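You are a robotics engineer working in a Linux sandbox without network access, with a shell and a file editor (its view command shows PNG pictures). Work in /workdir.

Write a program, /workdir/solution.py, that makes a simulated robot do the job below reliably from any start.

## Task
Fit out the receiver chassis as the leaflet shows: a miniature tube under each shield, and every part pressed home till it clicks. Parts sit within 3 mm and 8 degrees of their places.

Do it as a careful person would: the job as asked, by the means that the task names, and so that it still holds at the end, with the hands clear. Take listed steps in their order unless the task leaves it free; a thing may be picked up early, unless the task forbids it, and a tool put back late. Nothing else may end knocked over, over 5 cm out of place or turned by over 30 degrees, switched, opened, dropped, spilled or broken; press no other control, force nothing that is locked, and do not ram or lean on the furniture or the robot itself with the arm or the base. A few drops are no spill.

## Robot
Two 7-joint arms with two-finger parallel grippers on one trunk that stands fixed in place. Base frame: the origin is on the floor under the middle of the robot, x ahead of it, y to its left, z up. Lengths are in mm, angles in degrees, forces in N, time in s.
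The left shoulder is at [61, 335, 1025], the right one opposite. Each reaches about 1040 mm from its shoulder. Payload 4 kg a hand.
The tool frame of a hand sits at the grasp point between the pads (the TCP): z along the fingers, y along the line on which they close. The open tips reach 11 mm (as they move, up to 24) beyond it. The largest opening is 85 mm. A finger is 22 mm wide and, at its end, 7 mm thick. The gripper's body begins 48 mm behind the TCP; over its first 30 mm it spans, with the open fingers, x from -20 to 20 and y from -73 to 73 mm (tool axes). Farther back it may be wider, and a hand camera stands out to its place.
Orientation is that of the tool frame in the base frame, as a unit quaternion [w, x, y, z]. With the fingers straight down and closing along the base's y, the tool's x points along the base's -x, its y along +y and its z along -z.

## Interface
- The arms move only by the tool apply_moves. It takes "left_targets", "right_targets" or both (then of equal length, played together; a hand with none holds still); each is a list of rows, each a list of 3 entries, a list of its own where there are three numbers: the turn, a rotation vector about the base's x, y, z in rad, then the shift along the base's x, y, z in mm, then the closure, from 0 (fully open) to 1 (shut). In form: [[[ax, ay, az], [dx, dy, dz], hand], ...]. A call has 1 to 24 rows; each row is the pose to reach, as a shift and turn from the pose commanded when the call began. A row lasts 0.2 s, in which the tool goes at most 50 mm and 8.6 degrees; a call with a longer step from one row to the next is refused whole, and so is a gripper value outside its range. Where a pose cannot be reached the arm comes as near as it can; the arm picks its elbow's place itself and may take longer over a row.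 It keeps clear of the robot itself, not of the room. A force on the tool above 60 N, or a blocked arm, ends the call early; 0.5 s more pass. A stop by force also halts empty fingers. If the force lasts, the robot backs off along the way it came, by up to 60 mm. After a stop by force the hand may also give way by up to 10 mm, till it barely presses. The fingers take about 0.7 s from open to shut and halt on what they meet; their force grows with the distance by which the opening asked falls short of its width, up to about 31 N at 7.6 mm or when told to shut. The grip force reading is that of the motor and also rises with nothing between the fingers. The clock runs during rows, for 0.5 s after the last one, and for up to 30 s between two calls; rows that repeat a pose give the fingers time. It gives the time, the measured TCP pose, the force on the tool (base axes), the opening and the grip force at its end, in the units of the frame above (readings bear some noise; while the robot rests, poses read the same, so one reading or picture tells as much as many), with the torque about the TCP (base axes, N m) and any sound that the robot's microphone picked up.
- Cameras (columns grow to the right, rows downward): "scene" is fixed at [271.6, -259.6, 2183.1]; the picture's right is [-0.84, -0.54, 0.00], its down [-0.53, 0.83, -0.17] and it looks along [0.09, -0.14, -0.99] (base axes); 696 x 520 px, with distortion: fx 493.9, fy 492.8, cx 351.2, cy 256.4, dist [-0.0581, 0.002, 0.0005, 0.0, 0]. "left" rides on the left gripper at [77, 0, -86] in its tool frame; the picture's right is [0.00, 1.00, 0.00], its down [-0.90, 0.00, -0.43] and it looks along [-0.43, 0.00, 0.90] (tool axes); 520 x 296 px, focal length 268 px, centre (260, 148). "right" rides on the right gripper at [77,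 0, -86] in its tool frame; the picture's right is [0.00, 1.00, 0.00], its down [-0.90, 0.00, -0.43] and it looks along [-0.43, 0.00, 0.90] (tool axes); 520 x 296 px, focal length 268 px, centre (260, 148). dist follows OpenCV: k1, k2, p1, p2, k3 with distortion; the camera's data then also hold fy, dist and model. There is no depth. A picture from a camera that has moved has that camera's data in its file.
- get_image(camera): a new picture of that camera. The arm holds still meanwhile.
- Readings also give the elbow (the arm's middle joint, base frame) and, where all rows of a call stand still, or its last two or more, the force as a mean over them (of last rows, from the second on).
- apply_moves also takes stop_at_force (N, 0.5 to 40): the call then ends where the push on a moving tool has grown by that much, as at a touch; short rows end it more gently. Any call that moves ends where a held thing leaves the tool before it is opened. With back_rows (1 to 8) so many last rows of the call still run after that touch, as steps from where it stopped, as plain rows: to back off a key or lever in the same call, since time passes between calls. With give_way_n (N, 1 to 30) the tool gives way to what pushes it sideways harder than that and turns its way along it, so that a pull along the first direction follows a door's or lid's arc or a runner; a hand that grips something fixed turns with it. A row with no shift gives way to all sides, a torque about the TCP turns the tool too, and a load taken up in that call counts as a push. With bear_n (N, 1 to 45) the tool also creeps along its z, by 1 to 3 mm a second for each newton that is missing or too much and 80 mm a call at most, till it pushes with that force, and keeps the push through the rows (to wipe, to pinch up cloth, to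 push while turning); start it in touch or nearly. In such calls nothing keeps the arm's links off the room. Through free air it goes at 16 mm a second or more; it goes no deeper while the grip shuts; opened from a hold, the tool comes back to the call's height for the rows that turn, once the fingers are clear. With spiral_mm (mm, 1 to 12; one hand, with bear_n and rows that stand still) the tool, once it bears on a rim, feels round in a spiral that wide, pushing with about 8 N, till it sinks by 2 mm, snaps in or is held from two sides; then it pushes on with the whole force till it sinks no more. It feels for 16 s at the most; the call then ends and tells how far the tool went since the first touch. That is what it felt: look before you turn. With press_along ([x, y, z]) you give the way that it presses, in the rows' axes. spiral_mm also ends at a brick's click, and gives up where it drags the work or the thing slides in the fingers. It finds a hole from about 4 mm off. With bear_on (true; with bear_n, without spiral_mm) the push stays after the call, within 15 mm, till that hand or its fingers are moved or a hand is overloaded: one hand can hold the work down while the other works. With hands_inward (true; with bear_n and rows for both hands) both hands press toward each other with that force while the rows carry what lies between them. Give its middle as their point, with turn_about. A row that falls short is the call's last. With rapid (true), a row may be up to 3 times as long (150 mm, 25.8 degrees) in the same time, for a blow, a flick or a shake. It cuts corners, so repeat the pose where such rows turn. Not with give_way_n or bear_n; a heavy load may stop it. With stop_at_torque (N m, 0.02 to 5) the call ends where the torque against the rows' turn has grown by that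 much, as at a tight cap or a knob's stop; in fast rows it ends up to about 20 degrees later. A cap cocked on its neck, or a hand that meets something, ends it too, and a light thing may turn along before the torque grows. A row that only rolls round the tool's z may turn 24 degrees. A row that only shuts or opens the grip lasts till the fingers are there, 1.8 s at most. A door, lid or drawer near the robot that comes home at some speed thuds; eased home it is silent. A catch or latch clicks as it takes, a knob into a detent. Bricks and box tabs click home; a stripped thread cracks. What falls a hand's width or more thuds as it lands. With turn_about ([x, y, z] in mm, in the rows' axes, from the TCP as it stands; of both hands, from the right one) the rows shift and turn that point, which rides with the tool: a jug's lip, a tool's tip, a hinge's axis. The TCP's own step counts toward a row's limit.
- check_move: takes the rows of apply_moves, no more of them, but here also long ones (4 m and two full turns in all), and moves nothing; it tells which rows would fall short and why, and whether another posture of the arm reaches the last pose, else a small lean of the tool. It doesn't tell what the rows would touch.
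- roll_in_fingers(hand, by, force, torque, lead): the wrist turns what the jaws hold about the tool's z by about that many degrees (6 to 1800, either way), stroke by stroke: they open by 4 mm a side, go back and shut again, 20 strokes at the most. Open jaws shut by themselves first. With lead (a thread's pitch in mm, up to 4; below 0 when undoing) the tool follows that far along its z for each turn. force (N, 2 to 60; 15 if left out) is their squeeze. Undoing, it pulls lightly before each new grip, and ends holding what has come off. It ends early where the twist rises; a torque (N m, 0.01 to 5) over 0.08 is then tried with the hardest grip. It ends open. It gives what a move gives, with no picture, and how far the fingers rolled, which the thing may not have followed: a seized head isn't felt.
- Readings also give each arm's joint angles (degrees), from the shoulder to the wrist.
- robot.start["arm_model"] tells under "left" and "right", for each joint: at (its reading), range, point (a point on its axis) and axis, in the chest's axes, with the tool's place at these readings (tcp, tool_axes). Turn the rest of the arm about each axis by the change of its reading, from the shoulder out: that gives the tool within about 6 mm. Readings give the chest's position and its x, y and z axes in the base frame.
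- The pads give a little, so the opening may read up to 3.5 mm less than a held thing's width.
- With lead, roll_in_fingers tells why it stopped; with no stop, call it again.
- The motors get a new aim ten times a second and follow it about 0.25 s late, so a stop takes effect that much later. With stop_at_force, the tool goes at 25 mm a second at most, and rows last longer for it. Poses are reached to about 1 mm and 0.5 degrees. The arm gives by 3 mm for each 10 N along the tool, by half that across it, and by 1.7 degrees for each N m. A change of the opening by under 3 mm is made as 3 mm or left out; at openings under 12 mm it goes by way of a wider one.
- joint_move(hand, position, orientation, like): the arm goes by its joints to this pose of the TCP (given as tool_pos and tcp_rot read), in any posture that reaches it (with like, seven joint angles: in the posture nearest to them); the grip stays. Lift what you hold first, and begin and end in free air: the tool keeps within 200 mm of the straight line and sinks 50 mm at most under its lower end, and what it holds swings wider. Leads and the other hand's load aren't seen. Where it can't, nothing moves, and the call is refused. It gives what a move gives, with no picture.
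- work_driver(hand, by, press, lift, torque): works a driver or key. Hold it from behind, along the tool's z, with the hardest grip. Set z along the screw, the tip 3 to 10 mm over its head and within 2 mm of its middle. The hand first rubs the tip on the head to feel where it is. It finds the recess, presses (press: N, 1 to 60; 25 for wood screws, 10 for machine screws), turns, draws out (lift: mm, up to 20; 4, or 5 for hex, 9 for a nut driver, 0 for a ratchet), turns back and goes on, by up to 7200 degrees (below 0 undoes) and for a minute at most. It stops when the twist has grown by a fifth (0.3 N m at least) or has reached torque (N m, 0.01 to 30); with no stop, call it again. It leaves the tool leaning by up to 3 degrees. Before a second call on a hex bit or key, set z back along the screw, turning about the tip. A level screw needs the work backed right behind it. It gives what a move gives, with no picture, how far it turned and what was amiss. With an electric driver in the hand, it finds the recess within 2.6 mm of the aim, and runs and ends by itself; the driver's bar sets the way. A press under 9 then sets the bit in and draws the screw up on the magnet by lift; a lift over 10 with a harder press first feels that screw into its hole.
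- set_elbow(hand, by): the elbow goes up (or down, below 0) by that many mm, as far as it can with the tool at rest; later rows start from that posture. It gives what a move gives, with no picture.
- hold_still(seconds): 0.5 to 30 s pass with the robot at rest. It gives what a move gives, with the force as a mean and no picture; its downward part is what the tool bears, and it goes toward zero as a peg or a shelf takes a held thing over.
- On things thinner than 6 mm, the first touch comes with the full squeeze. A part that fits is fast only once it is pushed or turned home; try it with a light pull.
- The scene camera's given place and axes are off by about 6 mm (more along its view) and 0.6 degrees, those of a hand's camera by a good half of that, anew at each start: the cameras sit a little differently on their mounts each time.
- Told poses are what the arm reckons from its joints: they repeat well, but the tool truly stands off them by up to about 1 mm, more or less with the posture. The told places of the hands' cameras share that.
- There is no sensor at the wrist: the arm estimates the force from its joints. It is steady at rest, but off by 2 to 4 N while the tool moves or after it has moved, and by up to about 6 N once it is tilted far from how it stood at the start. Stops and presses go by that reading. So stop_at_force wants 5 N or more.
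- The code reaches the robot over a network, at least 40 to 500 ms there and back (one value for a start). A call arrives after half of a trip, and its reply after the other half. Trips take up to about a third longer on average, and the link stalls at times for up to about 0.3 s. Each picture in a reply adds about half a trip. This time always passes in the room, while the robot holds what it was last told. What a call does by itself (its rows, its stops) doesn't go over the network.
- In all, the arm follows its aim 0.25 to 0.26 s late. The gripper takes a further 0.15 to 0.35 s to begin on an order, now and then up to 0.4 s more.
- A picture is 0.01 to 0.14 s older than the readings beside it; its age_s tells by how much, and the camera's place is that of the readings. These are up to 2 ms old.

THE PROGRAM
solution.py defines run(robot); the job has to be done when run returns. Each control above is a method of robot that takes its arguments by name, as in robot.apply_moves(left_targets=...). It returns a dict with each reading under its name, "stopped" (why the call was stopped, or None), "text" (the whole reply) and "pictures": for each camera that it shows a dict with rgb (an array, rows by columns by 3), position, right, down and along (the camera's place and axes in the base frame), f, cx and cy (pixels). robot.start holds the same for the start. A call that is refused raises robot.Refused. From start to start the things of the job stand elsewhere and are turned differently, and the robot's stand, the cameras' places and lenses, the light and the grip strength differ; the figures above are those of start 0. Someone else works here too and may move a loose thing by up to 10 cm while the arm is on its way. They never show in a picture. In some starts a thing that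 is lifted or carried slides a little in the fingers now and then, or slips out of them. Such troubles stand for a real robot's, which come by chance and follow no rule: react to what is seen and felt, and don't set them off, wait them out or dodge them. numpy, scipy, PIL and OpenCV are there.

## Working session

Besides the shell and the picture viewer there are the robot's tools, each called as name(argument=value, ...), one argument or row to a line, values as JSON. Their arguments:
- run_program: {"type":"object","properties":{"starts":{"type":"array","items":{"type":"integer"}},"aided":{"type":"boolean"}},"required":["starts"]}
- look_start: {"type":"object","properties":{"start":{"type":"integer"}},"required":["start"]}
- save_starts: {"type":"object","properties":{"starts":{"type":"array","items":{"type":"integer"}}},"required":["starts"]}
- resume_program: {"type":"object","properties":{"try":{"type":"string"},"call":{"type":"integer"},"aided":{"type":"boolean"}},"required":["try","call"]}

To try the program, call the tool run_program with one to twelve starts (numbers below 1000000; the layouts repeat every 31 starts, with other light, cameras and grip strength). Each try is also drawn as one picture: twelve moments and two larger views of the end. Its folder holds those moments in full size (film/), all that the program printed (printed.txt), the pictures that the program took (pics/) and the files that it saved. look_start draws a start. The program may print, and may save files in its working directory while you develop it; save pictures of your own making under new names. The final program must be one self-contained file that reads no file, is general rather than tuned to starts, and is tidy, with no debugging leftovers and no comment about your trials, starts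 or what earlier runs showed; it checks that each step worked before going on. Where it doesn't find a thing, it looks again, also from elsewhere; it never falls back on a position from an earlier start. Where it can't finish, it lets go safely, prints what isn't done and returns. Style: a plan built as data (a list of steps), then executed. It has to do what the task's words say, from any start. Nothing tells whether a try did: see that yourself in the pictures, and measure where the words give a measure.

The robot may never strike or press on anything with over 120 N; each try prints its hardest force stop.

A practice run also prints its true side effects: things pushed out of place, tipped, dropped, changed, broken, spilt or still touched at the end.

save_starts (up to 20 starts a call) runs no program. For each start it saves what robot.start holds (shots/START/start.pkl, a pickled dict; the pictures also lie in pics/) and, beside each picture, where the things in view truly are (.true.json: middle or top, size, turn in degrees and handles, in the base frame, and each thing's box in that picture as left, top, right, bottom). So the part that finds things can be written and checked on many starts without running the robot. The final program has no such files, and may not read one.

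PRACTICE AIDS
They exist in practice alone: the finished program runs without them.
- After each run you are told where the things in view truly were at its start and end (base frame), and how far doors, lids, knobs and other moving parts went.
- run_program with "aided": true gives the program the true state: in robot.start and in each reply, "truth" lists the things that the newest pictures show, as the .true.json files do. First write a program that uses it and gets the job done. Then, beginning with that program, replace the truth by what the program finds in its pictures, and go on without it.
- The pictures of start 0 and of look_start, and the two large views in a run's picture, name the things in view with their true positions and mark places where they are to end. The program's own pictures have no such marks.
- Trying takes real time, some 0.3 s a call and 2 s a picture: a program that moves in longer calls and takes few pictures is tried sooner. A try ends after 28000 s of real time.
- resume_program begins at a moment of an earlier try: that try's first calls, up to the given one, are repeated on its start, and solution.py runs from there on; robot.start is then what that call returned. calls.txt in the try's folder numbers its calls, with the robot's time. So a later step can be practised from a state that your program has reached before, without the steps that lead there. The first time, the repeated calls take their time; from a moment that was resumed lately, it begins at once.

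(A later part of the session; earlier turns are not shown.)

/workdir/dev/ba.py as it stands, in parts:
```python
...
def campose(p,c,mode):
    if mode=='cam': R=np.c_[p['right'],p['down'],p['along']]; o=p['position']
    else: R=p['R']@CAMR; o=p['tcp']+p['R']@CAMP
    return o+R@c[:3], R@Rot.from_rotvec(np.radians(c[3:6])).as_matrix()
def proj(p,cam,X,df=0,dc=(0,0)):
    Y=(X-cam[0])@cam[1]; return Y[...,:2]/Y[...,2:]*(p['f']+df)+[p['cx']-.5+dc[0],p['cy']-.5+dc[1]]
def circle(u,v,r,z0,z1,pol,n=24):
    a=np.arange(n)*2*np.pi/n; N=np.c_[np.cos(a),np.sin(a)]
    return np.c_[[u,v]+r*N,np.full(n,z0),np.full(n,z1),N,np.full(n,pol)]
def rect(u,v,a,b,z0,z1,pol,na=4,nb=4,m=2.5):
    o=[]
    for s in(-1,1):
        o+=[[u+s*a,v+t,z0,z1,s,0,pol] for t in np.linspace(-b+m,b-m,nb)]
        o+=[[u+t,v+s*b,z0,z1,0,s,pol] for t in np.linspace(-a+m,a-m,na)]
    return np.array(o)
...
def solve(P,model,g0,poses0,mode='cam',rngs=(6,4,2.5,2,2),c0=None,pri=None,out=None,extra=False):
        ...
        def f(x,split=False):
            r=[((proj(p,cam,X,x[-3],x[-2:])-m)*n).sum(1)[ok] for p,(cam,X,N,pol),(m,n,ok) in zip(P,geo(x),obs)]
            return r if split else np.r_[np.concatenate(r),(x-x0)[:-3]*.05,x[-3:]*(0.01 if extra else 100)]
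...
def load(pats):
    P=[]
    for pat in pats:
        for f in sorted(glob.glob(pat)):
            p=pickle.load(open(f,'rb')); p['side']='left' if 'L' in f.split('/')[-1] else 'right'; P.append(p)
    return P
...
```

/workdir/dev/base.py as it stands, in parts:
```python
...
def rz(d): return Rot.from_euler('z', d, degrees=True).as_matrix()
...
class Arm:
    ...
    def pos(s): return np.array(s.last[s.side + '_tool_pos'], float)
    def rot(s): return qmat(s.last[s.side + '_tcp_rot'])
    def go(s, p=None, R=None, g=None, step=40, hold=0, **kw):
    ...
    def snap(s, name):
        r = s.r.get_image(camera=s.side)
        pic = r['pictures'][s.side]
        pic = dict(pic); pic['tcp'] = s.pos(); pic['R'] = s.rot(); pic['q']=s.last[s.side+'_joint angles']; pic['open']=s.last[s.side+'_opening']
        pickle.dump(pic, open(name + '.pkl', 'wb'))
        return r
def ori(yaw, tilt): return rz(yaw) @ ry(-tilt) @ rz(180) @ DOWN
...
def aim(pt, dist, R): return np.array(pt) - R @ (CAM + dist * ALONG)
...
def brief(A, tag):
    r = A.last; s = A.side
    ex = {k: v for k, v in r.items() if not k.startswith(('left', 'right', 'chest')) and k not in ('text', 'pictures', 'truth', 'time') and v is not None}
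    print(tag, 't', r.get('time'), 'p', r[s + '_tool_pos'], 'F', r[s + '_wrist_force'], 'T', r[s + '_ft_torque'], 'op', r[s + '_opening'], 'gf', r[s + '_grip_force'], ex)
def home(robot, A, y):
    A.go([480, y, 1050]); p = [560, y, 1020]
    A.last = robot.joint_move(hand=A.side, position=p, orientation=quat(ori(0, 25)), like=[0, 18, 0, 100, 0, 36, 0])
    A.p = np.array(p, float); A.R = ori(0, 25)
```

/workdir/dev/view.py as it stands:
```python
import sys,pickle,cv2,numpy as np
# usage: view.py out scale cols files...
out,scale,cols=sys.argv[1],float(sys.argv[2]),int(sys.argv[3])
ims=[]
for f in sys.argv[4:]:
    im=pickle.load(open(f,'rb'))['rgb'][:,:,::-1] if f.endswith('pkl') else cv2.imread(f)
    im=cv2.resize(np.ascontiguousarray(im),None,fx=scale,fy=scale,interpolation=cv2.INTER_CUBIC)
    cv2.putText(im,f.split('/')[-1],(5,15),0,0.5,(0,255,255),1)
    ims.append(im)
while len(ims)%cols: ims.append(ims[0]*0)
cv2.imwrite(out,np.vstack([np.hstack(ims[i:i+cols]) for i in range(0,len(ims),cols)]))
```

run_program(
  starts=[0],
)

```text
start 0: the program ran to its end; ended at 201 s after 186 calls; force stops 0; side effects: none; picture: runs/006_start0/film.png
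truly, at the start (base frame, mm): filter capacitor middle [782.0, -393.0, 784.0], turned -92.0 degrees; tall glass tube middle [802.0, 130.0, 793.0], turned -93.0 degrees; short glass tube middle [780.0, -443.0, 782.0], turned -92.0 degrees; black metal tube middle [799.0, 80.0, 776.0], turned -93.0 degrees; red metal tube middle [747.0, 83.0, 776.0], turned -93.0 degrees; miniature tube middle [646.0, 138.0, 775.0], turned -93.0 degrees; tube shield middle [643.0, 88.0, 783.0], turned -93.0 degrees; miniature tube middle [695.0, 85.0, 775.0], turned -93.0 degrees; tube shield middle [698.0, 135.0, 783.0], turned -93.0 degrees; miniature tube middle [624.0, -436.0, 775.0], turned -92.0 degrees; tube shield middle [626.0, -386.0, 783.0], turned -92.0 degrees; miniature tube middle [678.0, -388.0, 775.0], turned -92.0 degrees; tube shield middle [676.0, -438.0, 783.0], turned -92.0 degrees; red coil can middle [730.0, -391.0, 777.0], turned -92.0 degrees; yellow coil can middle [750.0, 132.0, 777.0], turned -93.0 degrees; green coil can middle [728.0, -441.0, 777.0], turned -92.0 degrees
truly, at the end (base frame, mm): filter capacitor middle [713.0, -113.0, 822.0], turned -90.0 degrees; tall glass tube middle [802.0, 130.0, 793.0], turned -93.0 degrees; short glass tube middle [712.0, -207.0, 819.0], turned -90.0 degrees; black metal tube middle [799.0, 80.0, 776.0], turned -93.0 degrees; red metal tube middle [747.0, 83.0, 776.0], turned -93.0 degrees; miniature tube middle [646.0, 138.0, 775.0], turned -93.0 degrees; tube shield middle [643.0, 88.0, 783.0], turned -93.0 degrees; miniature tube middle [695.0, 85.0, 775.0], turned -93.0 degrees; tube shield middle [698.0, 135.0, 783.0], turned -93.0 degrees; miniature tube middle [624.0, -436.0, 775.0], turned -92.0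 degrees; tube shield middle [626.0, -386.0, 783.0], turned -92.0 degrees; miniature tube middle [656.0, -297.0, 815.0], turned -90.0 degrees; tube shield middle [656.0, -297.0, 817.0], turned -90.0 degrees; red coil can middle [656.0, -78.0, 814.0], turned -90.0 degrees; yellow coil can middle [750.0, 132.0, 777.0], turned -93.0 degrees; green coil can middle [728.0, -441.0, 777.0], turned -92.0 degrees
7.6, 841.1] F [-1.7, 1.3, 9.8] T [-0.2, -0.01, 0.06] op 22.0 gf 30.4 {}
  k=-8 d=[0.8 0.2 1.2] t 169.0 p [652.2, -77.5, 841.1] F [-2.6, 0.8, 12.5] T [-0.22, 0.03, 0.06] op 22.0 gf 30.9 {}
  k=-10 d=[1.  0.4 1.3] t 169.9 p [652.4, -77.3, 841.2] F [-3.7, 0.2, 15.1] T [-0.22, 0.06, 0.05] op 22.0 gf 30.8 {}
['time: 169.9']
 relax t 170.7 p [651.8, -77.6, 841.5] F [0.6, 2.9, -1.1] T [-0.18, -0.2, 0.0] op 22.0 gf 30.9 {}
 open t 171.9 p [651.5, -78.0, 842.4] F [0.3, 1.9, 0.3] T [-0.27, 0.07, -0.04] op 31.5 gf 0.0 {}
knob at t 179.1 p [568.9, -384.2, 785.2] F [0.7, 1.6, 0.1] T [-0.07, 0.1, 0.03] op 35.7 gf 0.0 {}
   err [ 0.1  0.1 -0.4] [-6.9, 39.1, -0.1, 109.1, -3.3, 16.6, 7.6]
 shut t 180.3 p [568.9, -384.2, 785.5] F [0.6, 1.3, 0.0] T [-0.03, 0.09, 0.04] op 24.1 gf 31.0 {}
 lifted t 181.9 p [568.8, -383.8, 810.0] F [0.3, 0.6, -1.2] T [-0.02, -0.04, 0.01] op 24.1 gf 31.1 {}
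 hover t 186.9 p [596.3, -253.4, 841.8] F [0.3, 0.6, -0.6] T [-0.16, 0.07, 0.07] op 24.1 gf 30.7 {}
   err [ 0.2 -0.3  0.7] [11.5, 35.5, 3.1, 100.6, 1.4, 29.1, -10.3]
  k=12 d=[ 0.6 -0.3 13.9] t 189.1 p [597.1, -254.0, 835.4] F [-0.8, -0.1, 3.3] T [-0.12, -0.03, -0.02] op 24.1 gf 31.1 {}
  k=6 d=[ 0.9 -0.5 13.2] t 190.3 p [597.4, -254.2, 834.7] F [-3.5, -1.4, 13.0] T [-0.18, 0.02, -0.02] op 24.1 gf 31.0 {}
  k=4 d=[ 1.4 -0.8 12.7] t 191.1 p [597.9, -254.5, 834.2] F [-3.6, -1.2, 13.6] T [-0.25, 0.07, -0.01] op 24.1 gf 30.7 {}
  k=2 d=[ 2.4 -1.2 11.9] t 191.9 p [598.9, -254.9, 833.4] F [-2.0, 0.1, 14.8] T [-0.32, 0.04, 0.05] op 24.1 gf 30.9 {}
  k=0 d=[ 0.8 -1.3  1.5] t 192.7 p [597.3, -255.0, 823.0] F [-0.7, 0.2, 3.5] T [-0.26, -0.09, 0.09] op 24.1 gf 31.4 {}
  k=-2 d=[ 0.8 -1.3  1.1] t 193.5 p [597.3, -255.0, 822.6] F [-1.4, 0.3, 7.1] T [-0.23, -0.11, 0.09] op 24.1 gf 30.5 {}
  k=-4 d=[ 0.8 -1.3  1.1] t 194.4 p [597.3, -255.0, 822.6] F [-2.0, 0.3, 8.9] T [-0.24, -0.07, 0.08] op 24.1 gf 31.2 {}
  k=-6 d=[ 0.7 -1.3  0.7] t 195.2 p [597.2, -255.0, 822.2] F [-3.6, 0.1, 12.3] T [-0.26, -0.09, 0.08] op 24.1 gf 30.5 {}
  k=-8 d=[ 0.7 -1.3  0.5] t 196.0 p [597.2, -255.0, 822.0] F [-4.9, -0.3, 15.4] T [-0.25, -0.07, 0.09] op 24.1 gf 31.2 {}
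  k=-10 d=[ 0.8 -1.6 -0.2] t 196.8 p [597.3, -255.3, 821.3] F [-4.6, -0.5, 17.2] T [-0.38, 0.08, 0.05] op 24.1 gf 31.1 {'heard': 'snap'}
['time: 196.8', 'heard: snap']
 relax t 197.6 p [597.3, -255.3, 821.3] F [2.8, 0.6, -1.1] T [-0.26, -0.05, 0.05] op 24.1 gf 31.1 {}
 open t 198.8 p [596.2, -253.5, 822.4] F [0.0, -0.2, 0.1] T [-0.11, 0.06, 0.03] op 36.0 gf 0.0 {}
```

```bash
cd /workdir; sed -E 's/ t [0-9.]+ p \[[^]]*\]//; s/ T \[[^]]*\]//; s/ \{\}//' runs/006_start0/printed.txt | head -118; cd runs/006_start0; python3 ../../dev/view.py ../../v/a.png 0.95 4 {short,cap,mini,shield,can,knob}_{0,2,3,4}.pkl
```

```text
short at F [0.1, 2.3, 0.4] op 37.4 gf 0.1
   err [-0.3  0.2  0. ] [-11.4, 53.8, -1.8, 72.3, -4.1, 29.2, 11.3]
 shut F [0.8, 1.6, 2.4] op 28.0 gf 31.4
 lifted F [-0.7, 2.1, -0.6] op 28.0 gf 31.1
 hover F [0.4, 2.1, 0.0] op 28.0 gf 30.9
   err [-0.4 -0.1  0.5] [16.9, 42.3, 6.2, 85.9, 2.5, 27.6, -15.0]
  k=8 d=[ 0.2 -0.2  6.2] F [-1.5, 1.0, -0.3] op 28.0 gf 30.1
  k=6 d=[0.2 0.1 5.8] F [-2.2, 1.5, -0.2] op 28.0 gf 30.6
  k=4 d=[ 0.4 -0.1  3.5] F [-2.8, -0.5, -1.3] op 28.0 gf 31.4
  k=2 d=[ 0.3 -0.3  2.5] F [-1.8, -0.5, 1.3] op 28.0 gf 30.2
  k=0 d=[ 0.4 -0.3  2.5] F [-3.3, -0.6, 4.5] op 28.0 gf 31.0
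  k=-2 d=[ 0.4 -0.3  2.4] F [-4.5, -0.8, 7.2] op 28.0 gf 30.5
  k=-4 d=[ 0.4 -0.4  2.4] F [-5.7, -1.1, 9.7] op 28.0 gf 30.7
  k=-6 d=[ 0.5 -0.4  2.3] F [-6.8, -1.2, 12.6] op 28.0 gf 30.9
  k=-8 d=[ 0.7 -0.3  2.2] F [-7.7, -1.1, 15.2] op 28.0 gf 30.8
  k=-10 d=[-0.3 -0.6  1. ] F [-9.3, -0.2, 18.1] op 28.0 gf 30.5 {'heard': 'snap'}
['time: 49.8', 'heard: snap']
 relax F [-1.8, 0.8, 0.4] op 28.0 gf 30.6
 open F [1.6, 1.4, -0.7] op 38.1 gf 0.0
cap at F [-0.6, 0.9, 0.2] op 44.1 gf 0.1
   err [0.7 0.5 0.5] [-5.8, 52.4, -0.3, 73.0, -2.3, 29.7, 5.2]
 shut F [0.3, 2.0, 0.1] op 34.3 gf 30.4
 lifted F [0.8, 0.5, -1.9] op 34.3 gf 30.6
 hover F [0.4, 1.5, -1.7] op 34.3 gf 30.8
   err [-0.5 -0.5  0.5] [27.5, 44.9, 8.9, 78.4, 5.3, 34.0, -26.3]
  k=8 d=[0.9 0.2 9.9] F [0.3, 1.6, 4.2] op 34.3 gf 30.2
  k=6 d=[1.  0.3 9.6] F [-1.6, 0.7, 5.9] op 34.3 gf 30.9
  k=4 d=[0.9 0.3 7.6] F [-1.6, 0.3, 4.7] op 34.3 gf 30.7
  k=2 d=[0.9 0.3 7.3] F [-2.2, 0.0, 6.9] op 34.3 gf 30.6
  k=0 d=[1.  0.2 6.8] F [-2.8, -0.4, 9.0] op 34.3 gf 30.9
  k=-2 d=[0.9 0.1 6.4] F [-2.4, -1.1, 10.2] op 34.3 gf 30.5
  k=-4 d=[2.2 0.5 5.8] F [-2.1, -0.5, 11.1] op 34.3 gf 30.6
  k=-6 d=[2.7 0.5 5.1] F [-1.4, -0.8, 14.4] op 34.3 gf 31.0
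  k=-8 d=[3.1 0.5 4.9] F [-1.7, -1.1, 16.1] op 34.3 gf 30.4
  k=-10 d=[3.3 0.3 1.7] F [-1.3, -0.4, 13.5] op 34.3 gf 30.8 {'heard': 'snap'}
['time: 76.6', 'heard: snap']
 relax F [3.9, 2.2, -2.5] op 34.3 gf 31.2
 open F [-0.4, 1.2, 0.4] op 44.4 gf 0.0
mini at F [-0.5, 1.7, 0.0] op 28.3 gf 0.0
   err [ 0.4 -0.1  0.4] [-7.2, 45.7, -1.3, 92.5, -1.9, 21.8, 6.0]
 shut F [-0.1, 2.5, -0.9] op 17.8 gf 31.4
 lifted F [0.2, 1.4, -0.3] op 17.8 gf 30.6
 hover F [-0.3, 1.3, -0.6] op 17.8 gf 30.8
   err [ 0.4 -0.6  0.3] [4.1, 38.3, 0.9, 95.9, 0.9, 26.0, -4.4]
  k=7 d=[-0.2  0.3  6.6] F [0.8, 1.1, 1.1] op 17.8 gf 30.5
  k=5 d=[0.1 0.4 4.3] F [0.3, 2.1, 0.1] op 17.8 gf 31.1
  k=3 d=[-0.   0.3  3.4] F [0.4, 1.5, -0.4] op 17.8 gf 30.9
  k=1 d=[0.3 0.3 2.1] F [-1.2, 0.2, 2.3] op 17.8 gf 30.7
  k=-1 d=[0.1 0.3 2. ] F [-1.0, 0.6, 5.0] op 17.8 gf 30.9
  k=-3 d=[0.4 0.3 1.9] F [-3.0, 0.3, 8.3] op 17.8 gf 30.7
  k=-5 d=[0.6 0.4 1.9] F [-2.3, 1.4, 10.5] op 17.8 gf 30.6
  k=-7 d=[0.7 0.4 1.8] F [-3.7, 0.9, 13.6] op 17.8 gf 31.0
  k=-9 d=[0.5 0.2 1. ] F [-5.3, 2.0, 17.6] op 17.8 gf 31.3 {'heard': 'snap'}
  k=-11 d=[0.4 0.2 1. ] F [-5.7, 1.9, 19.6] op 17.8 gf 30.5
['time: 105.0']
 relax F [2.0, 2.9, 0.8] op 17.8 gf 30.7
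 open F [-1.1, 0.9, -0.4] op 28.0 gf 0.0
shield at F [-1.0, 1.7, 1.3] op 36.0 gf 0.2
   err [ 0.1  0.4 -0.6] [-13.6, 45.1, -2.8, 90.9, -3.4, 24.3, 12.2]
 shut F [-1.1, 1.0, 1.0] op 25.5 gf 31.3
 lifted F [-0.6, 0.8, -1.3] op 25.5 gf 30.9
 hover F [-0.4, 1.8, -1.6] op 25.5 gf 30.9
   err [-0.4  0.1 -0.5] [4.0, 33.6, 0.7, 92.4, 1.3, 34.1, -4.3]
  k=51 d=[ 0.4  0.5 51. ] F [-0.1, 2.0, -0.1] op 25.5 gf 30.2
  k=45 d=[ 0.4  0.2 45.3] F [-0.3, 1.3, -0.1] op 25.5 gf 30.8
  k=39 d=[ 0.6  0.5 39.4] F [-0.5, 1.9, 0.4] op 25.5 gf 30.4
  k=33 d=[ 0.1 -0.2 33.1] F [1.6, 0.8, 0.9] op 25.5 gf 30.7
  k=27 d=[-0.   0.1 27.3] F [1.1, 1.9, -0.5] op 25.5 gf 31.1
  k=21 d=[ 0.8  0.3 21.5] F [0.2, 1.5, -0.2] op 25.5 gf 30.8
  k=15 d=[ 0.2  1.  16.6] F [1.2, 1.0, -0.2] op 25.5 gf 30.8
  k=9 d=[0.2 0.8 9.8] F [-0.5, 1.5, -0.2] op 25.5 gf 30.7
  k=7 d=[0.6 1.2 7.8] F [0.2, 1.2, 0.9] op 25.5 gf 31.1
  k=5 d=[0.1 1.  5.6] F [-1.0, 1.0, -0.7] op 25.5 gf 31.3
  k=3 d=[0.3 0.9 3.7] F [-0.8, 2.0, -0.1] op 25.5 gf 31.3
  k=1 d=[0.6 0.8 1.9] F [0.9, 0.7, 0.1] op 25.5 gf 30.7
  k=-1 d=[0.8 0.9 1. ] F [0.4, 1.7, 2.8] op 25.5 gf 31.0
  k=-3 d=[0.7 0.9 0.9] F [-0.1, 1.2, 4.6] op 25.5 gf 31.0
  k=-5 d=[1.1 1.  0.9] F [-2.4, 0.6, 8.1] op 25.5 gf 30.6
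  k=-7 d=[1.2 0.9 0.8] F [-2.8, 0.9, 10.8] op 25.5 gf 30.6
  k=-9 d=[1.3 0.9 0.8] F [-3.0, 0.3, 13.4] op 25.5 gf 30.8
  k=-11 d=[1.6 0.8 0.7] F [-3.5, 0.7, 15.9] op 25.5 gf 30.6
['time: 142.0']
 relax F [2.5, 1.4, -1.0] op 25.5 gf 31.2
 open F [-0.3, 0.9, -0.4] op 35.7 gf 0.0
can at F [-1.5, 2.0, -0.5] op 31.5 gf 0.0
   err [-0.8 -0.7 -0.7] [-6.0, 49.7, -0.3, 80.3, -1.6, 30.0, 4.6]
 shut F [-0.4, 1.5, 0.8] op 22.0 gf 31.5
 lifted F [-0.5, 1.0, -1.7] op 22.0 gf 31.5
 hover F [-0.5, 1.7, -1.6] op 22.0 gf 30.9
   err [-0.2 -0.1 -0.9] [31.4, 44.0, 7.3, 81.5, 6.3, 37.2, -31.1]
  k=8 d=[-0.  -0.2  8. ] F [1.0, 1.2, -0.3] op 22.0 gf 30.4
  k=6 d=[-0.  -0.2  6.2] F [-0.1, 1.6, 0.0] op 22.0 gf 30.7
  k=4 d=[ 0.4 -0.2  4. ] F [0.8, 1.0, 0.0] op 22.0 gf 30.5
  k=2 d=[ 0.4 -0.4  2.3] F [1.0, 2.7, -0.5] op 22.0 gf 30.3
  k=0 d=[ 0.4 -0.1  1.4] F [-0.8, 2.2, 1.3] op 22.0 gf 30.6
  k=-2 d=[ 0.5 -0.   1.3] F [-1.8, 1.9, 4.6] op 22.0 gf 30.6
  k=-4 d=[ 0.5 -0.   1.3] F [-1.1, 1.7, 7.0] op 22.0 gf 30.9
  k=-6 d=[0.6 0.1 1.2] F [-1.7, 1.3, 9.8] op 22.0 gf 30.4
  k=-8 d=[0.8 0.2 1.2] F [-2.6, 0.8, 12.5] op 22.0 gf 30.9
  k=-10 d=[1.  0.4 1.3] F [-3.7, 0.2, 15.1] op 22.0 gf 30.8
['time: 169.9']
 relax F [0.6, 2.9, -1.1] op 22.0 gf 30.9
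 open F [0.3, 1.9, 0.3] op 31.5 gf 0.0
knob at F [0.7, 1.6, 0.1] op 35.7 gf 0.0
   err [ 0.1  0.1 -0.4] [-6.9, 39.1, -0.1, 109.1, -3.3, 16.6, 7.6]
 shut F [0.6, 1.3, 0.0] op 24.1 gf 31.0
 lifted F [0.3, 0.6, -1.2] op 24.1 gf 31.1
 hover F [0.3, 0.6, -0.6] op 24.1 gf 30.7
   err [ 0.2 -0.3  0.7] [11.5, 35.5, 3.1, 100.6, 1.4, 29.1, -10.3]
  k=12 d=[ 0.6 -0.3 13.9] F [-0.8, -0.1, 3.3] op 24.1 gf 31.1
  k=6 d=[ 0.9 -0.5 13.2] F [-3.5, -1.4, 13.0] op 24.1 gf 31.0
  k=4 d=[ 1.4 -0.8 12.7] F [-3.6, -1.2, 13.6] op 24.1 gf 30.7
  k=2 d=[ 2.4 -1.2 11.9] F [-2.0, 0.1, 14.8] op 24.1 gf 30.9
  k=0 d=[ 0.8 -1.3  1.5] F [-0.7, 0.2, 3.5] op 24.1 gf 31.4
  k=-2 d=[ 0.8 -1.3  1.1] F [-1.4, 0.3, 7.1] op 24.1 gf 30.5
  k=-4 d=[ 0.8 -1.3  1.1] F [-2.0, 0.3, 8.9] op 24.1 gf 31.2
  k=-6 d=[ 0.7 -1.3  0.7] F [-3.6, 0.1, 12.3] op 24.1 gf 30.5
  k=-8 d=[ 0.7 -1.3  0.5] F [-4.9, -0.3, 15.4] op 24.1 gf 31.2
```

View /workdir/v/a.png

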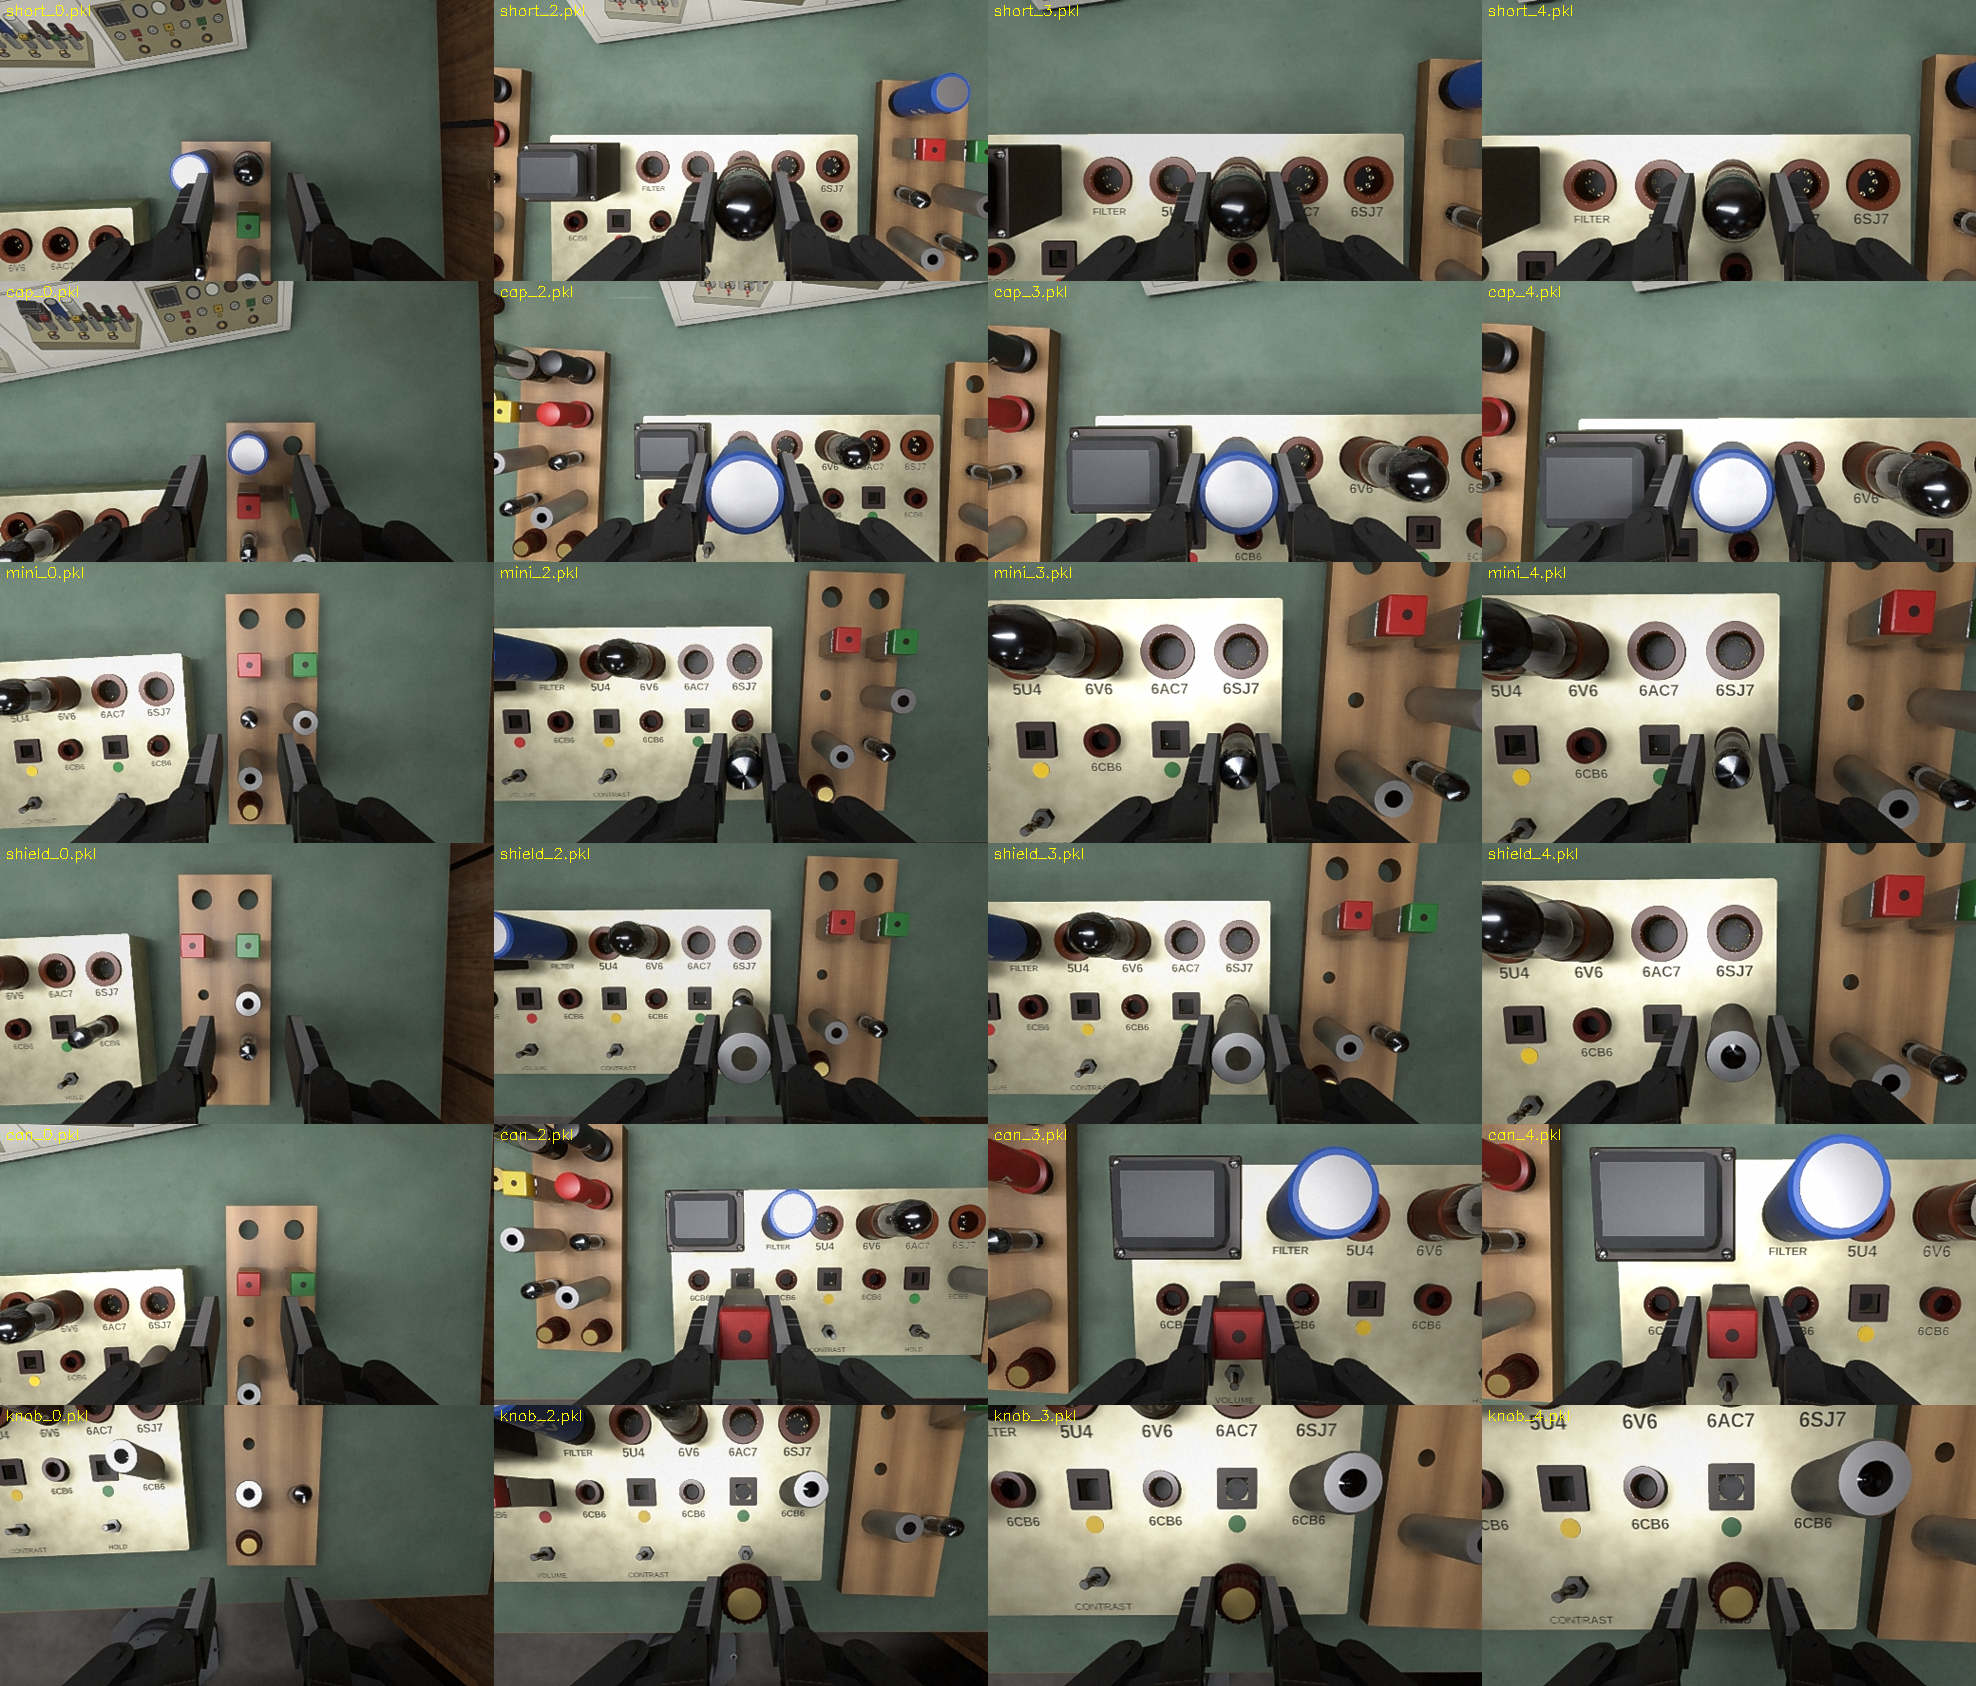

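```bash
cd /workdir; cat > dev/t3.py <<'EOF'
import sys; sys.path.insert(0,'dev')
from ba import *
def chassis2():
    M=[rect(0,0,85.1,160.1,0,0,-1,14,28,5)]
    for i in range(5): M.append(circle(52,51.7-46.5*i,16.85,0,3.5,1))
    for i in range(7):
        v=44*(3-i)
        if i%2==0: M.append(circle(-4,v,10.3,0,6.5,1,16))
        else: M.append(rect(-4,v,11.86,11.86,0,2.5,1)); M.append(circle(-25,v,5.3,0,0,2,12))
    return np.vstack(M)
def hexa(u,v,r,h):
    o=[]
    for k in range(6):
        a=np.radians(60*k); n=np.array([np.cos(a),np.sin(a)]); t=np.array([-n[1],n[0]])
        for s in(-1.8,0,1.8): o.append([*(np.array([u,v])+r*n+s*t),0,h,*n,1])
    return np.array(o)
def model(g):
    M=[chassis2()]
    for i,v in enumerate((88,0,-88)): M.append(hexa(g['u'],g['v%d'%i],g['r'],g['h']))
    for i in range(5): M.append(circle(g['ru'],g['r%d'%i],g['rr'],0,g['rh'],1))
    return [np.vstack(M)]
P=load(['runs/005_start0/cR0[0-7].pkl','runs/005_start0/cR10.pkl','runs/005_start0/rR0[02].pkl','runs/005_start0/cL*.pkl','runs/005_start0/rL0[0245].pkl'])
c0={'left': np.array([ 3.42,  3.48, -6.84, -0.19, -0.2 , -0.04]), 'right': np.array([-0.42, -1.63, -1.2 , -0.12, -0.4 ,  0.24])}
g,poses,c=solve(P,model,dict(u=-58,v0=88,v1=0,v2=-88,r=6,h=3,ru=52,r0=52,r1=5,r2=-41,r3=-88,r4=-134,rr=17,rh=3.5),[[659.5,-165.7,788.1,0]],'tool',c0=c0,rngs=(3,2,2))
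pose=poses[0]
def draw(f,cen,size,curves,S=10):
    p=pickle.load(open(f,'rb')); side='left' if 'L' in f.split('/')[-1] else 'right'; cam=campose(p,c[side],'tool')
    Rz=Rot.from_euler('z',pose[3],degrees=True).as_matrix(); W=lambda X:np.array(X)@Rz.T+pose[:3]
    o=np.round(proj(p,cam,W(cen))).astype(int)-size//2
    im=cv2.getRectSubPix(p['rgb'][:,:,::-1].copy(),(size,size),tuple((o+(size-1)/2).tolist())); im=(255*(im/255.)**.7).astype(np.uint8)
    im=cv2.resize(im,None,fx=S,fy=S,interpolation=cv2.INTER_CUBIC)
    for X in curves:
        q=(proj(p,cam,W(X))-o+.5)*S-.5
        cv2.polylines(im,[np.round(q).astype(np.int32)],True,(0,255,0),1)
    return im
a=np.linspace(0,2*np.pi,40); ring=lambda u,v,r,z:np.c_[u+r*np.cos(a),v+r*np.sin(a),0*a+z]
box=lambda u,v,p,q,z:np.array([[u+p,v+q,z],[u+p,v-q,z],[u-p,v-q,z],[u-p,v+q,z]])
ims=[draw('runs/005_start0/'+f+'.pkl',[g['u'],v,8],40,[ring(g['u'],v,3,z) for z in(3,17)]) for f,v in(('cR01',0),('cR02',-88),('rR02',-88),('rL02',88),('rL04',88))]
ims2=[draw('runs/005_start0/'+f+'.pkl',[53,118,30],133,[box(52,118,25,32,0),box(52,118,25,32,48),box(52,118,15,21,62)],3) for f in('cR02','cR09','cR11','rL04','rL05')]
ims2=[cv2.resize(i,(400,400)) for i in ims2]
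cv2.imwrite('v/a.png',np.vstack([np.hstack(ims),np.hstack(ims2)]))
EOF
python3 dev/t3.py
```

```text
tool median abs 0.204 [0.23 0.15 0.21 0.14 0.19 0.21 0.22 0.11 0.27 0.14 0.34 0.13 0.18 0.32 0.63 0.14 0.43 0.38 0.3 ]
{'u': -57.97, 'v0': 89.99, 'v1': 0.01, 'v2': -89.87, 'r': 6.04, 'h': 3.56, 'ru': 51.95, 'r0': 51.99, 'r1': 5.02, 'r2': -41.95, 'r3': -87.92, 'r4': -133.83, 'rr': 16.83, 'rh': 3.36}
[[ 659.52 -165.74  787.79   -0.11]] {'left': array([ 4.17,  2.86, -6.68, -0.25, -0.32,  0.13]), 'right': array([-0.62, -1.82, -0.8 , -0.16, -0.36,  0.31])} [0. 0. 0.]
```

View /workdir/v/a.png

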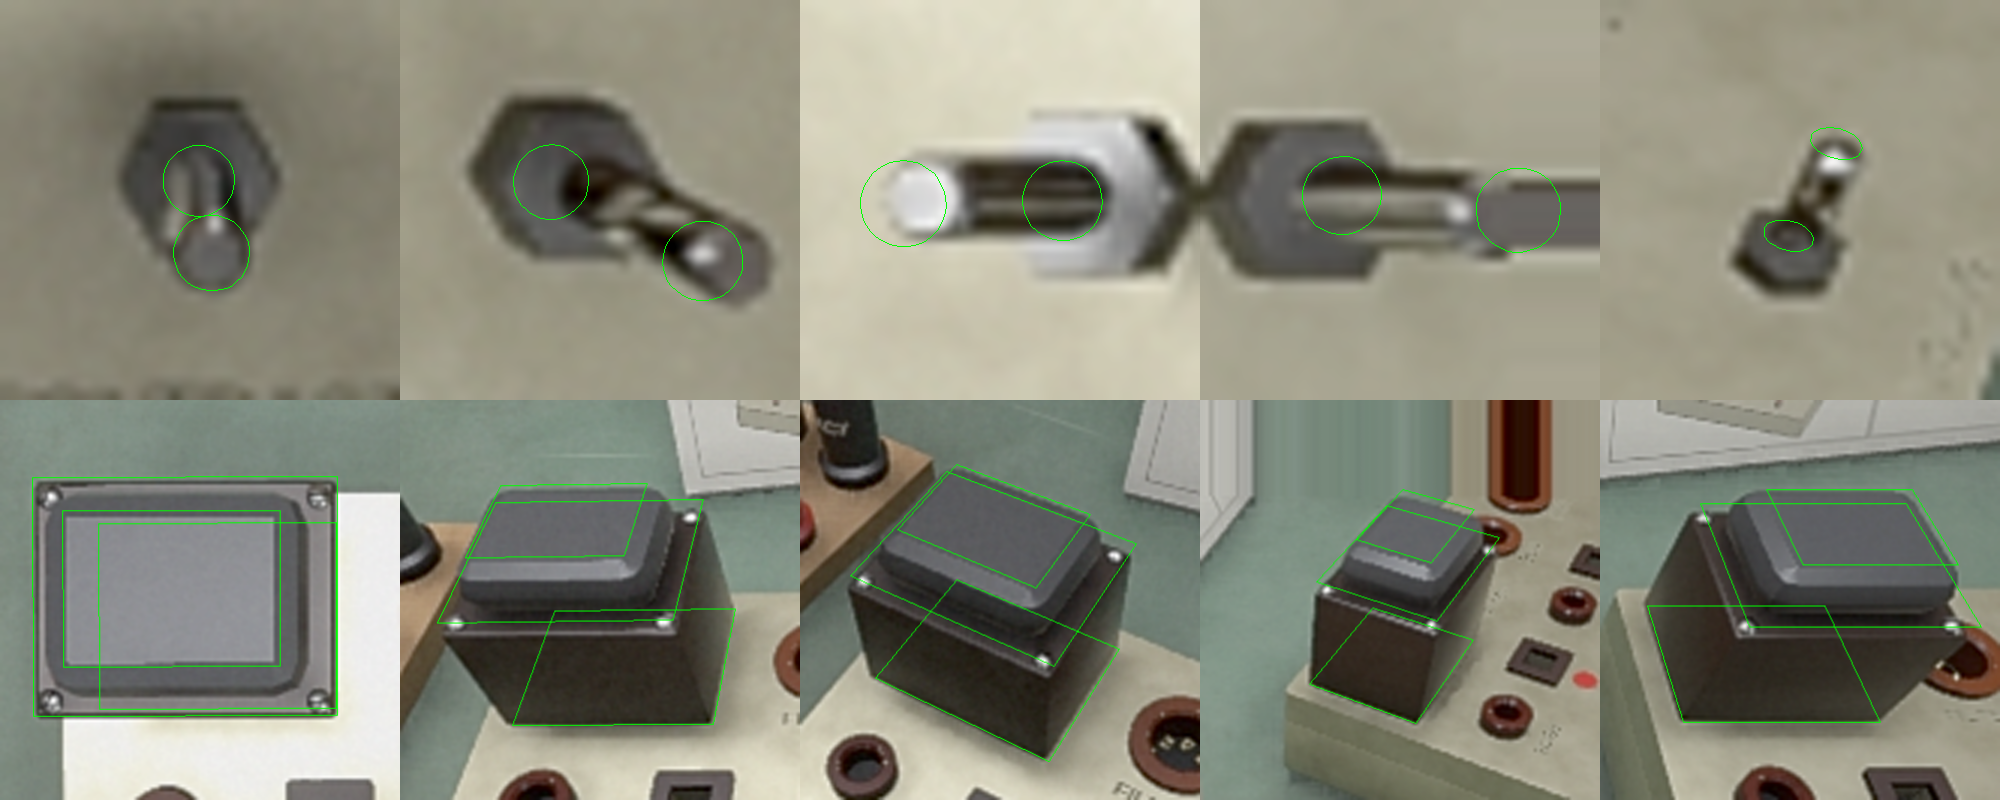

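```bash
cd /workdir; cat > dev/e4.py <<'EOF'
def run(robot):
    R = Arm(robot, 'right'); L = Arm(robot, 'left')
    home(robot, L, 400); home(robot, R, -330)
    R.go([700, -60, 950], ori(40, 50)); R.go([700, -20, 930], ori(45, 90))
    L.go([640, 300, 1120], ori(-45, 25)); L.go(aim([680, -40, 930], 260, ori(-45, 25)), ori(-45, 25))
    for i, (roll, o) in enumerate([(0, 85), (0, 44), (0, 28), (90, 28), (90, 85)]):
        R.go(R=ori(45, 90) @ rz(roll), g=1 - o / 85, hold=3); L.snap('gL%d' % i)
        pickle.dump((R.pos(), R.rot(), R.last['right_opening']), open('pose%d.pk' % i, 'wb')); brief(R, 'x')
EOF
cat dev/base.py dev/e4.py > solution.py
```

```text
(no output)
```

run_program(
  starts=[0],
)

```text
start 0: the program ran to its end; ended at 45 s after 18 calls; force stops 0; side effects: none; picture: runs/007_start0/film.png
truly, at the start (base frame, mm): filter capacitor middle [782.0, -393.0, 784.0], turned -92.0 degrees; tall glass tube middle [802.0, 130.0, 793.0], turned -93.0 degrees; short glass tube middle [780.0, -443.0, 782.0], turned -92.0 degrees; black metal tube middle [799.0, 80.0, 776.0], turned -93.0 degrees; red metal tube middle [747.0, 83.0, 776.0], turned -93.0 degrees; miniature tube middle [646.0, 138.0, 775.0], turned -93.0 degrees; tube shield middle [643.0, 88.0, 783.0], turned -93.0 degrees; miniature tube middle [695.0, 85.0, 775.0], turned -93.0 degrees; tube shield middle [698.0, 135.0, 783.0], turned -93.0 degrees; miniature tube middle [624.0, -436.0, 775.0], turned -92.0 degrees; tube shield middle [626.0, -386.0, 783.0], turned -92.0 degrees; miniature tube middle [678.0, -388.0, 775.0], turned -92.0 degrees; tube shield middle [676.0, -438.0, 783.0], turned -92.0 degrees; red coil can middle [730.0, -391.0, 777.0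], turned -92.0 degrees; yellow coil can middle [750.0, 132.0, 777.0], turned -93.0 degrees; green coil can middle [728.0, -441.0, 777.0], turned -92.0 degrees
truly, at the end (base frame, mm): filter capacitor middle [782.0, -393.0, 784.0], turned -92.0 degrees; tall glass tube middle [802.0, 130.0, 793.0], turned -93.0 degrees; short glass tube middle [780.0, -443.0, 782.0], turned -92.0 degrees; black metal tube middle [799.0, 80.0, 776.0], turned -93.0 degrees; red metal tube middle [747.0, 83.0, 776.0], turned -93.0 degrees; miniature tube middle [646.0, 138.0, 775.0], turned -93.0 degrees; tube shield middle [643.0, 88.0, 783.0], turned -93.0 degrees; miniature tube middle [695.0, 85.0, 775.0], turned -93.0 degrees; tube shield middle [698.0, 135.0, 783.0], turned -93.0 degrees; miniature tube middle [624.0, -436.0, 775.0], turned -92.0 degrees; tube shield middle [626.0, -386.0, 783.0], turned -92.0 degrees; miniature tube middle [678.0, -388.0, 775.0], turned -92.0 degrees; tube shield middle [676.0, -438.0, 783.0], turned -92.0 degrees; red coil can middle [730.0, -391.0, 777.0], turned -92.0 degrees; yellow coil can middle [750.0, 132.0, 777.0], turned -93.0 degrees; green coil can middle [728.0, -441.0, 777.0], turned -92.0 degrees
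x t 34.7 p [699.5, -19.9, 929.9] F [-0.6, 1.6, -0.3] T [0.01, -0.03, -0.01] op 85.0 gf 0.1 {}
x t 36.9 p [699.5, -19.9, 929.9] F [-0.4, 1.5, -0.2] T [0.0, -0.02, 0.01] op 44.4 gf 0.0 {}
x t 39.0 p [699.5, -19.9, 929.9] F [-0.7, 1.5, -0.3] T [0.01, -0.03, 0.0] op 28.3 gf 0.1 {}
x t 42.8 p [700.3, -19.7, 929.8] F [-0.6, 2.6, 0.8] T [0.03, 0.19, -0.17] op 28.3 gf 0.1 {}
x t 45.2 p [700.4, -19.7, 929.9] F [-0.6, 2.4, 0.8] T [0.04, 0.18, -0.14] op 85.0 gf 0.1 {}
```

```bash
cd /workdir; cat > dev/t4.py <<'EOF'
import sys; sys.path.insert(0,'dev')
from ba import *
cl=np.array([ 3.6,  3.3, -6.8, -0.2, -0.24,  0.02])
ims=[]
for i,(ax,off) in enumerate([(1,8),(1,8),(1,8),(0,21),(0,21)]):
    if i==4: continue
    p=pickle.load(open(f'runs/007_start0/gL{i}.pkl','rb')); t,R,o=pickle.load(open(f'runs/007_start0/pose{i}.pk','rb'))
    cam=campose(p,cl,'tool'); S=5
    a,z=np.meshgrid(np.arange(-90,100,1/S),np.arange(-130,35,1/S))
    X=np.zeros(a.shape+(3,)); X[...,ax]=a; X[...,2]=z; X[...,1-ax]=off*np.sign(R[2,1-ax])
    uv=proj(p,cam,X@R.T+t).astype(np.float32)
    im=cv2.remap((255*(p['rgb'][:,:,::-1]/255.)**.5).astype(np.uint8),uv[...,0],uv[...,1],cv2.INTER_CUBIC)
    for k in range(-80,100,20):
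        cv2.line(im,((k+90)*S,0),((k+90)*S,2000),(0,255,255),1); cv2.putText(im,str(k),((k+90)*S+2,12),0,.5,(0,0,255))
    for k in range(-120,35,20):
        cv2.line(im,(0,(k+130)*S),(2000,(k+130)*S),(0,255,255),1); cv2.putText(im,str(k),(2,(k+130)*S-2),0,.5,(0,0,255))
    ims.append(im)
cv2.imwrite('v/a.png',np.vstack([np.hstack(ims[:2]),np.hstack(ims[2:])]))
EOF
python3 dev/t4.py
```

```text
(no output)
```

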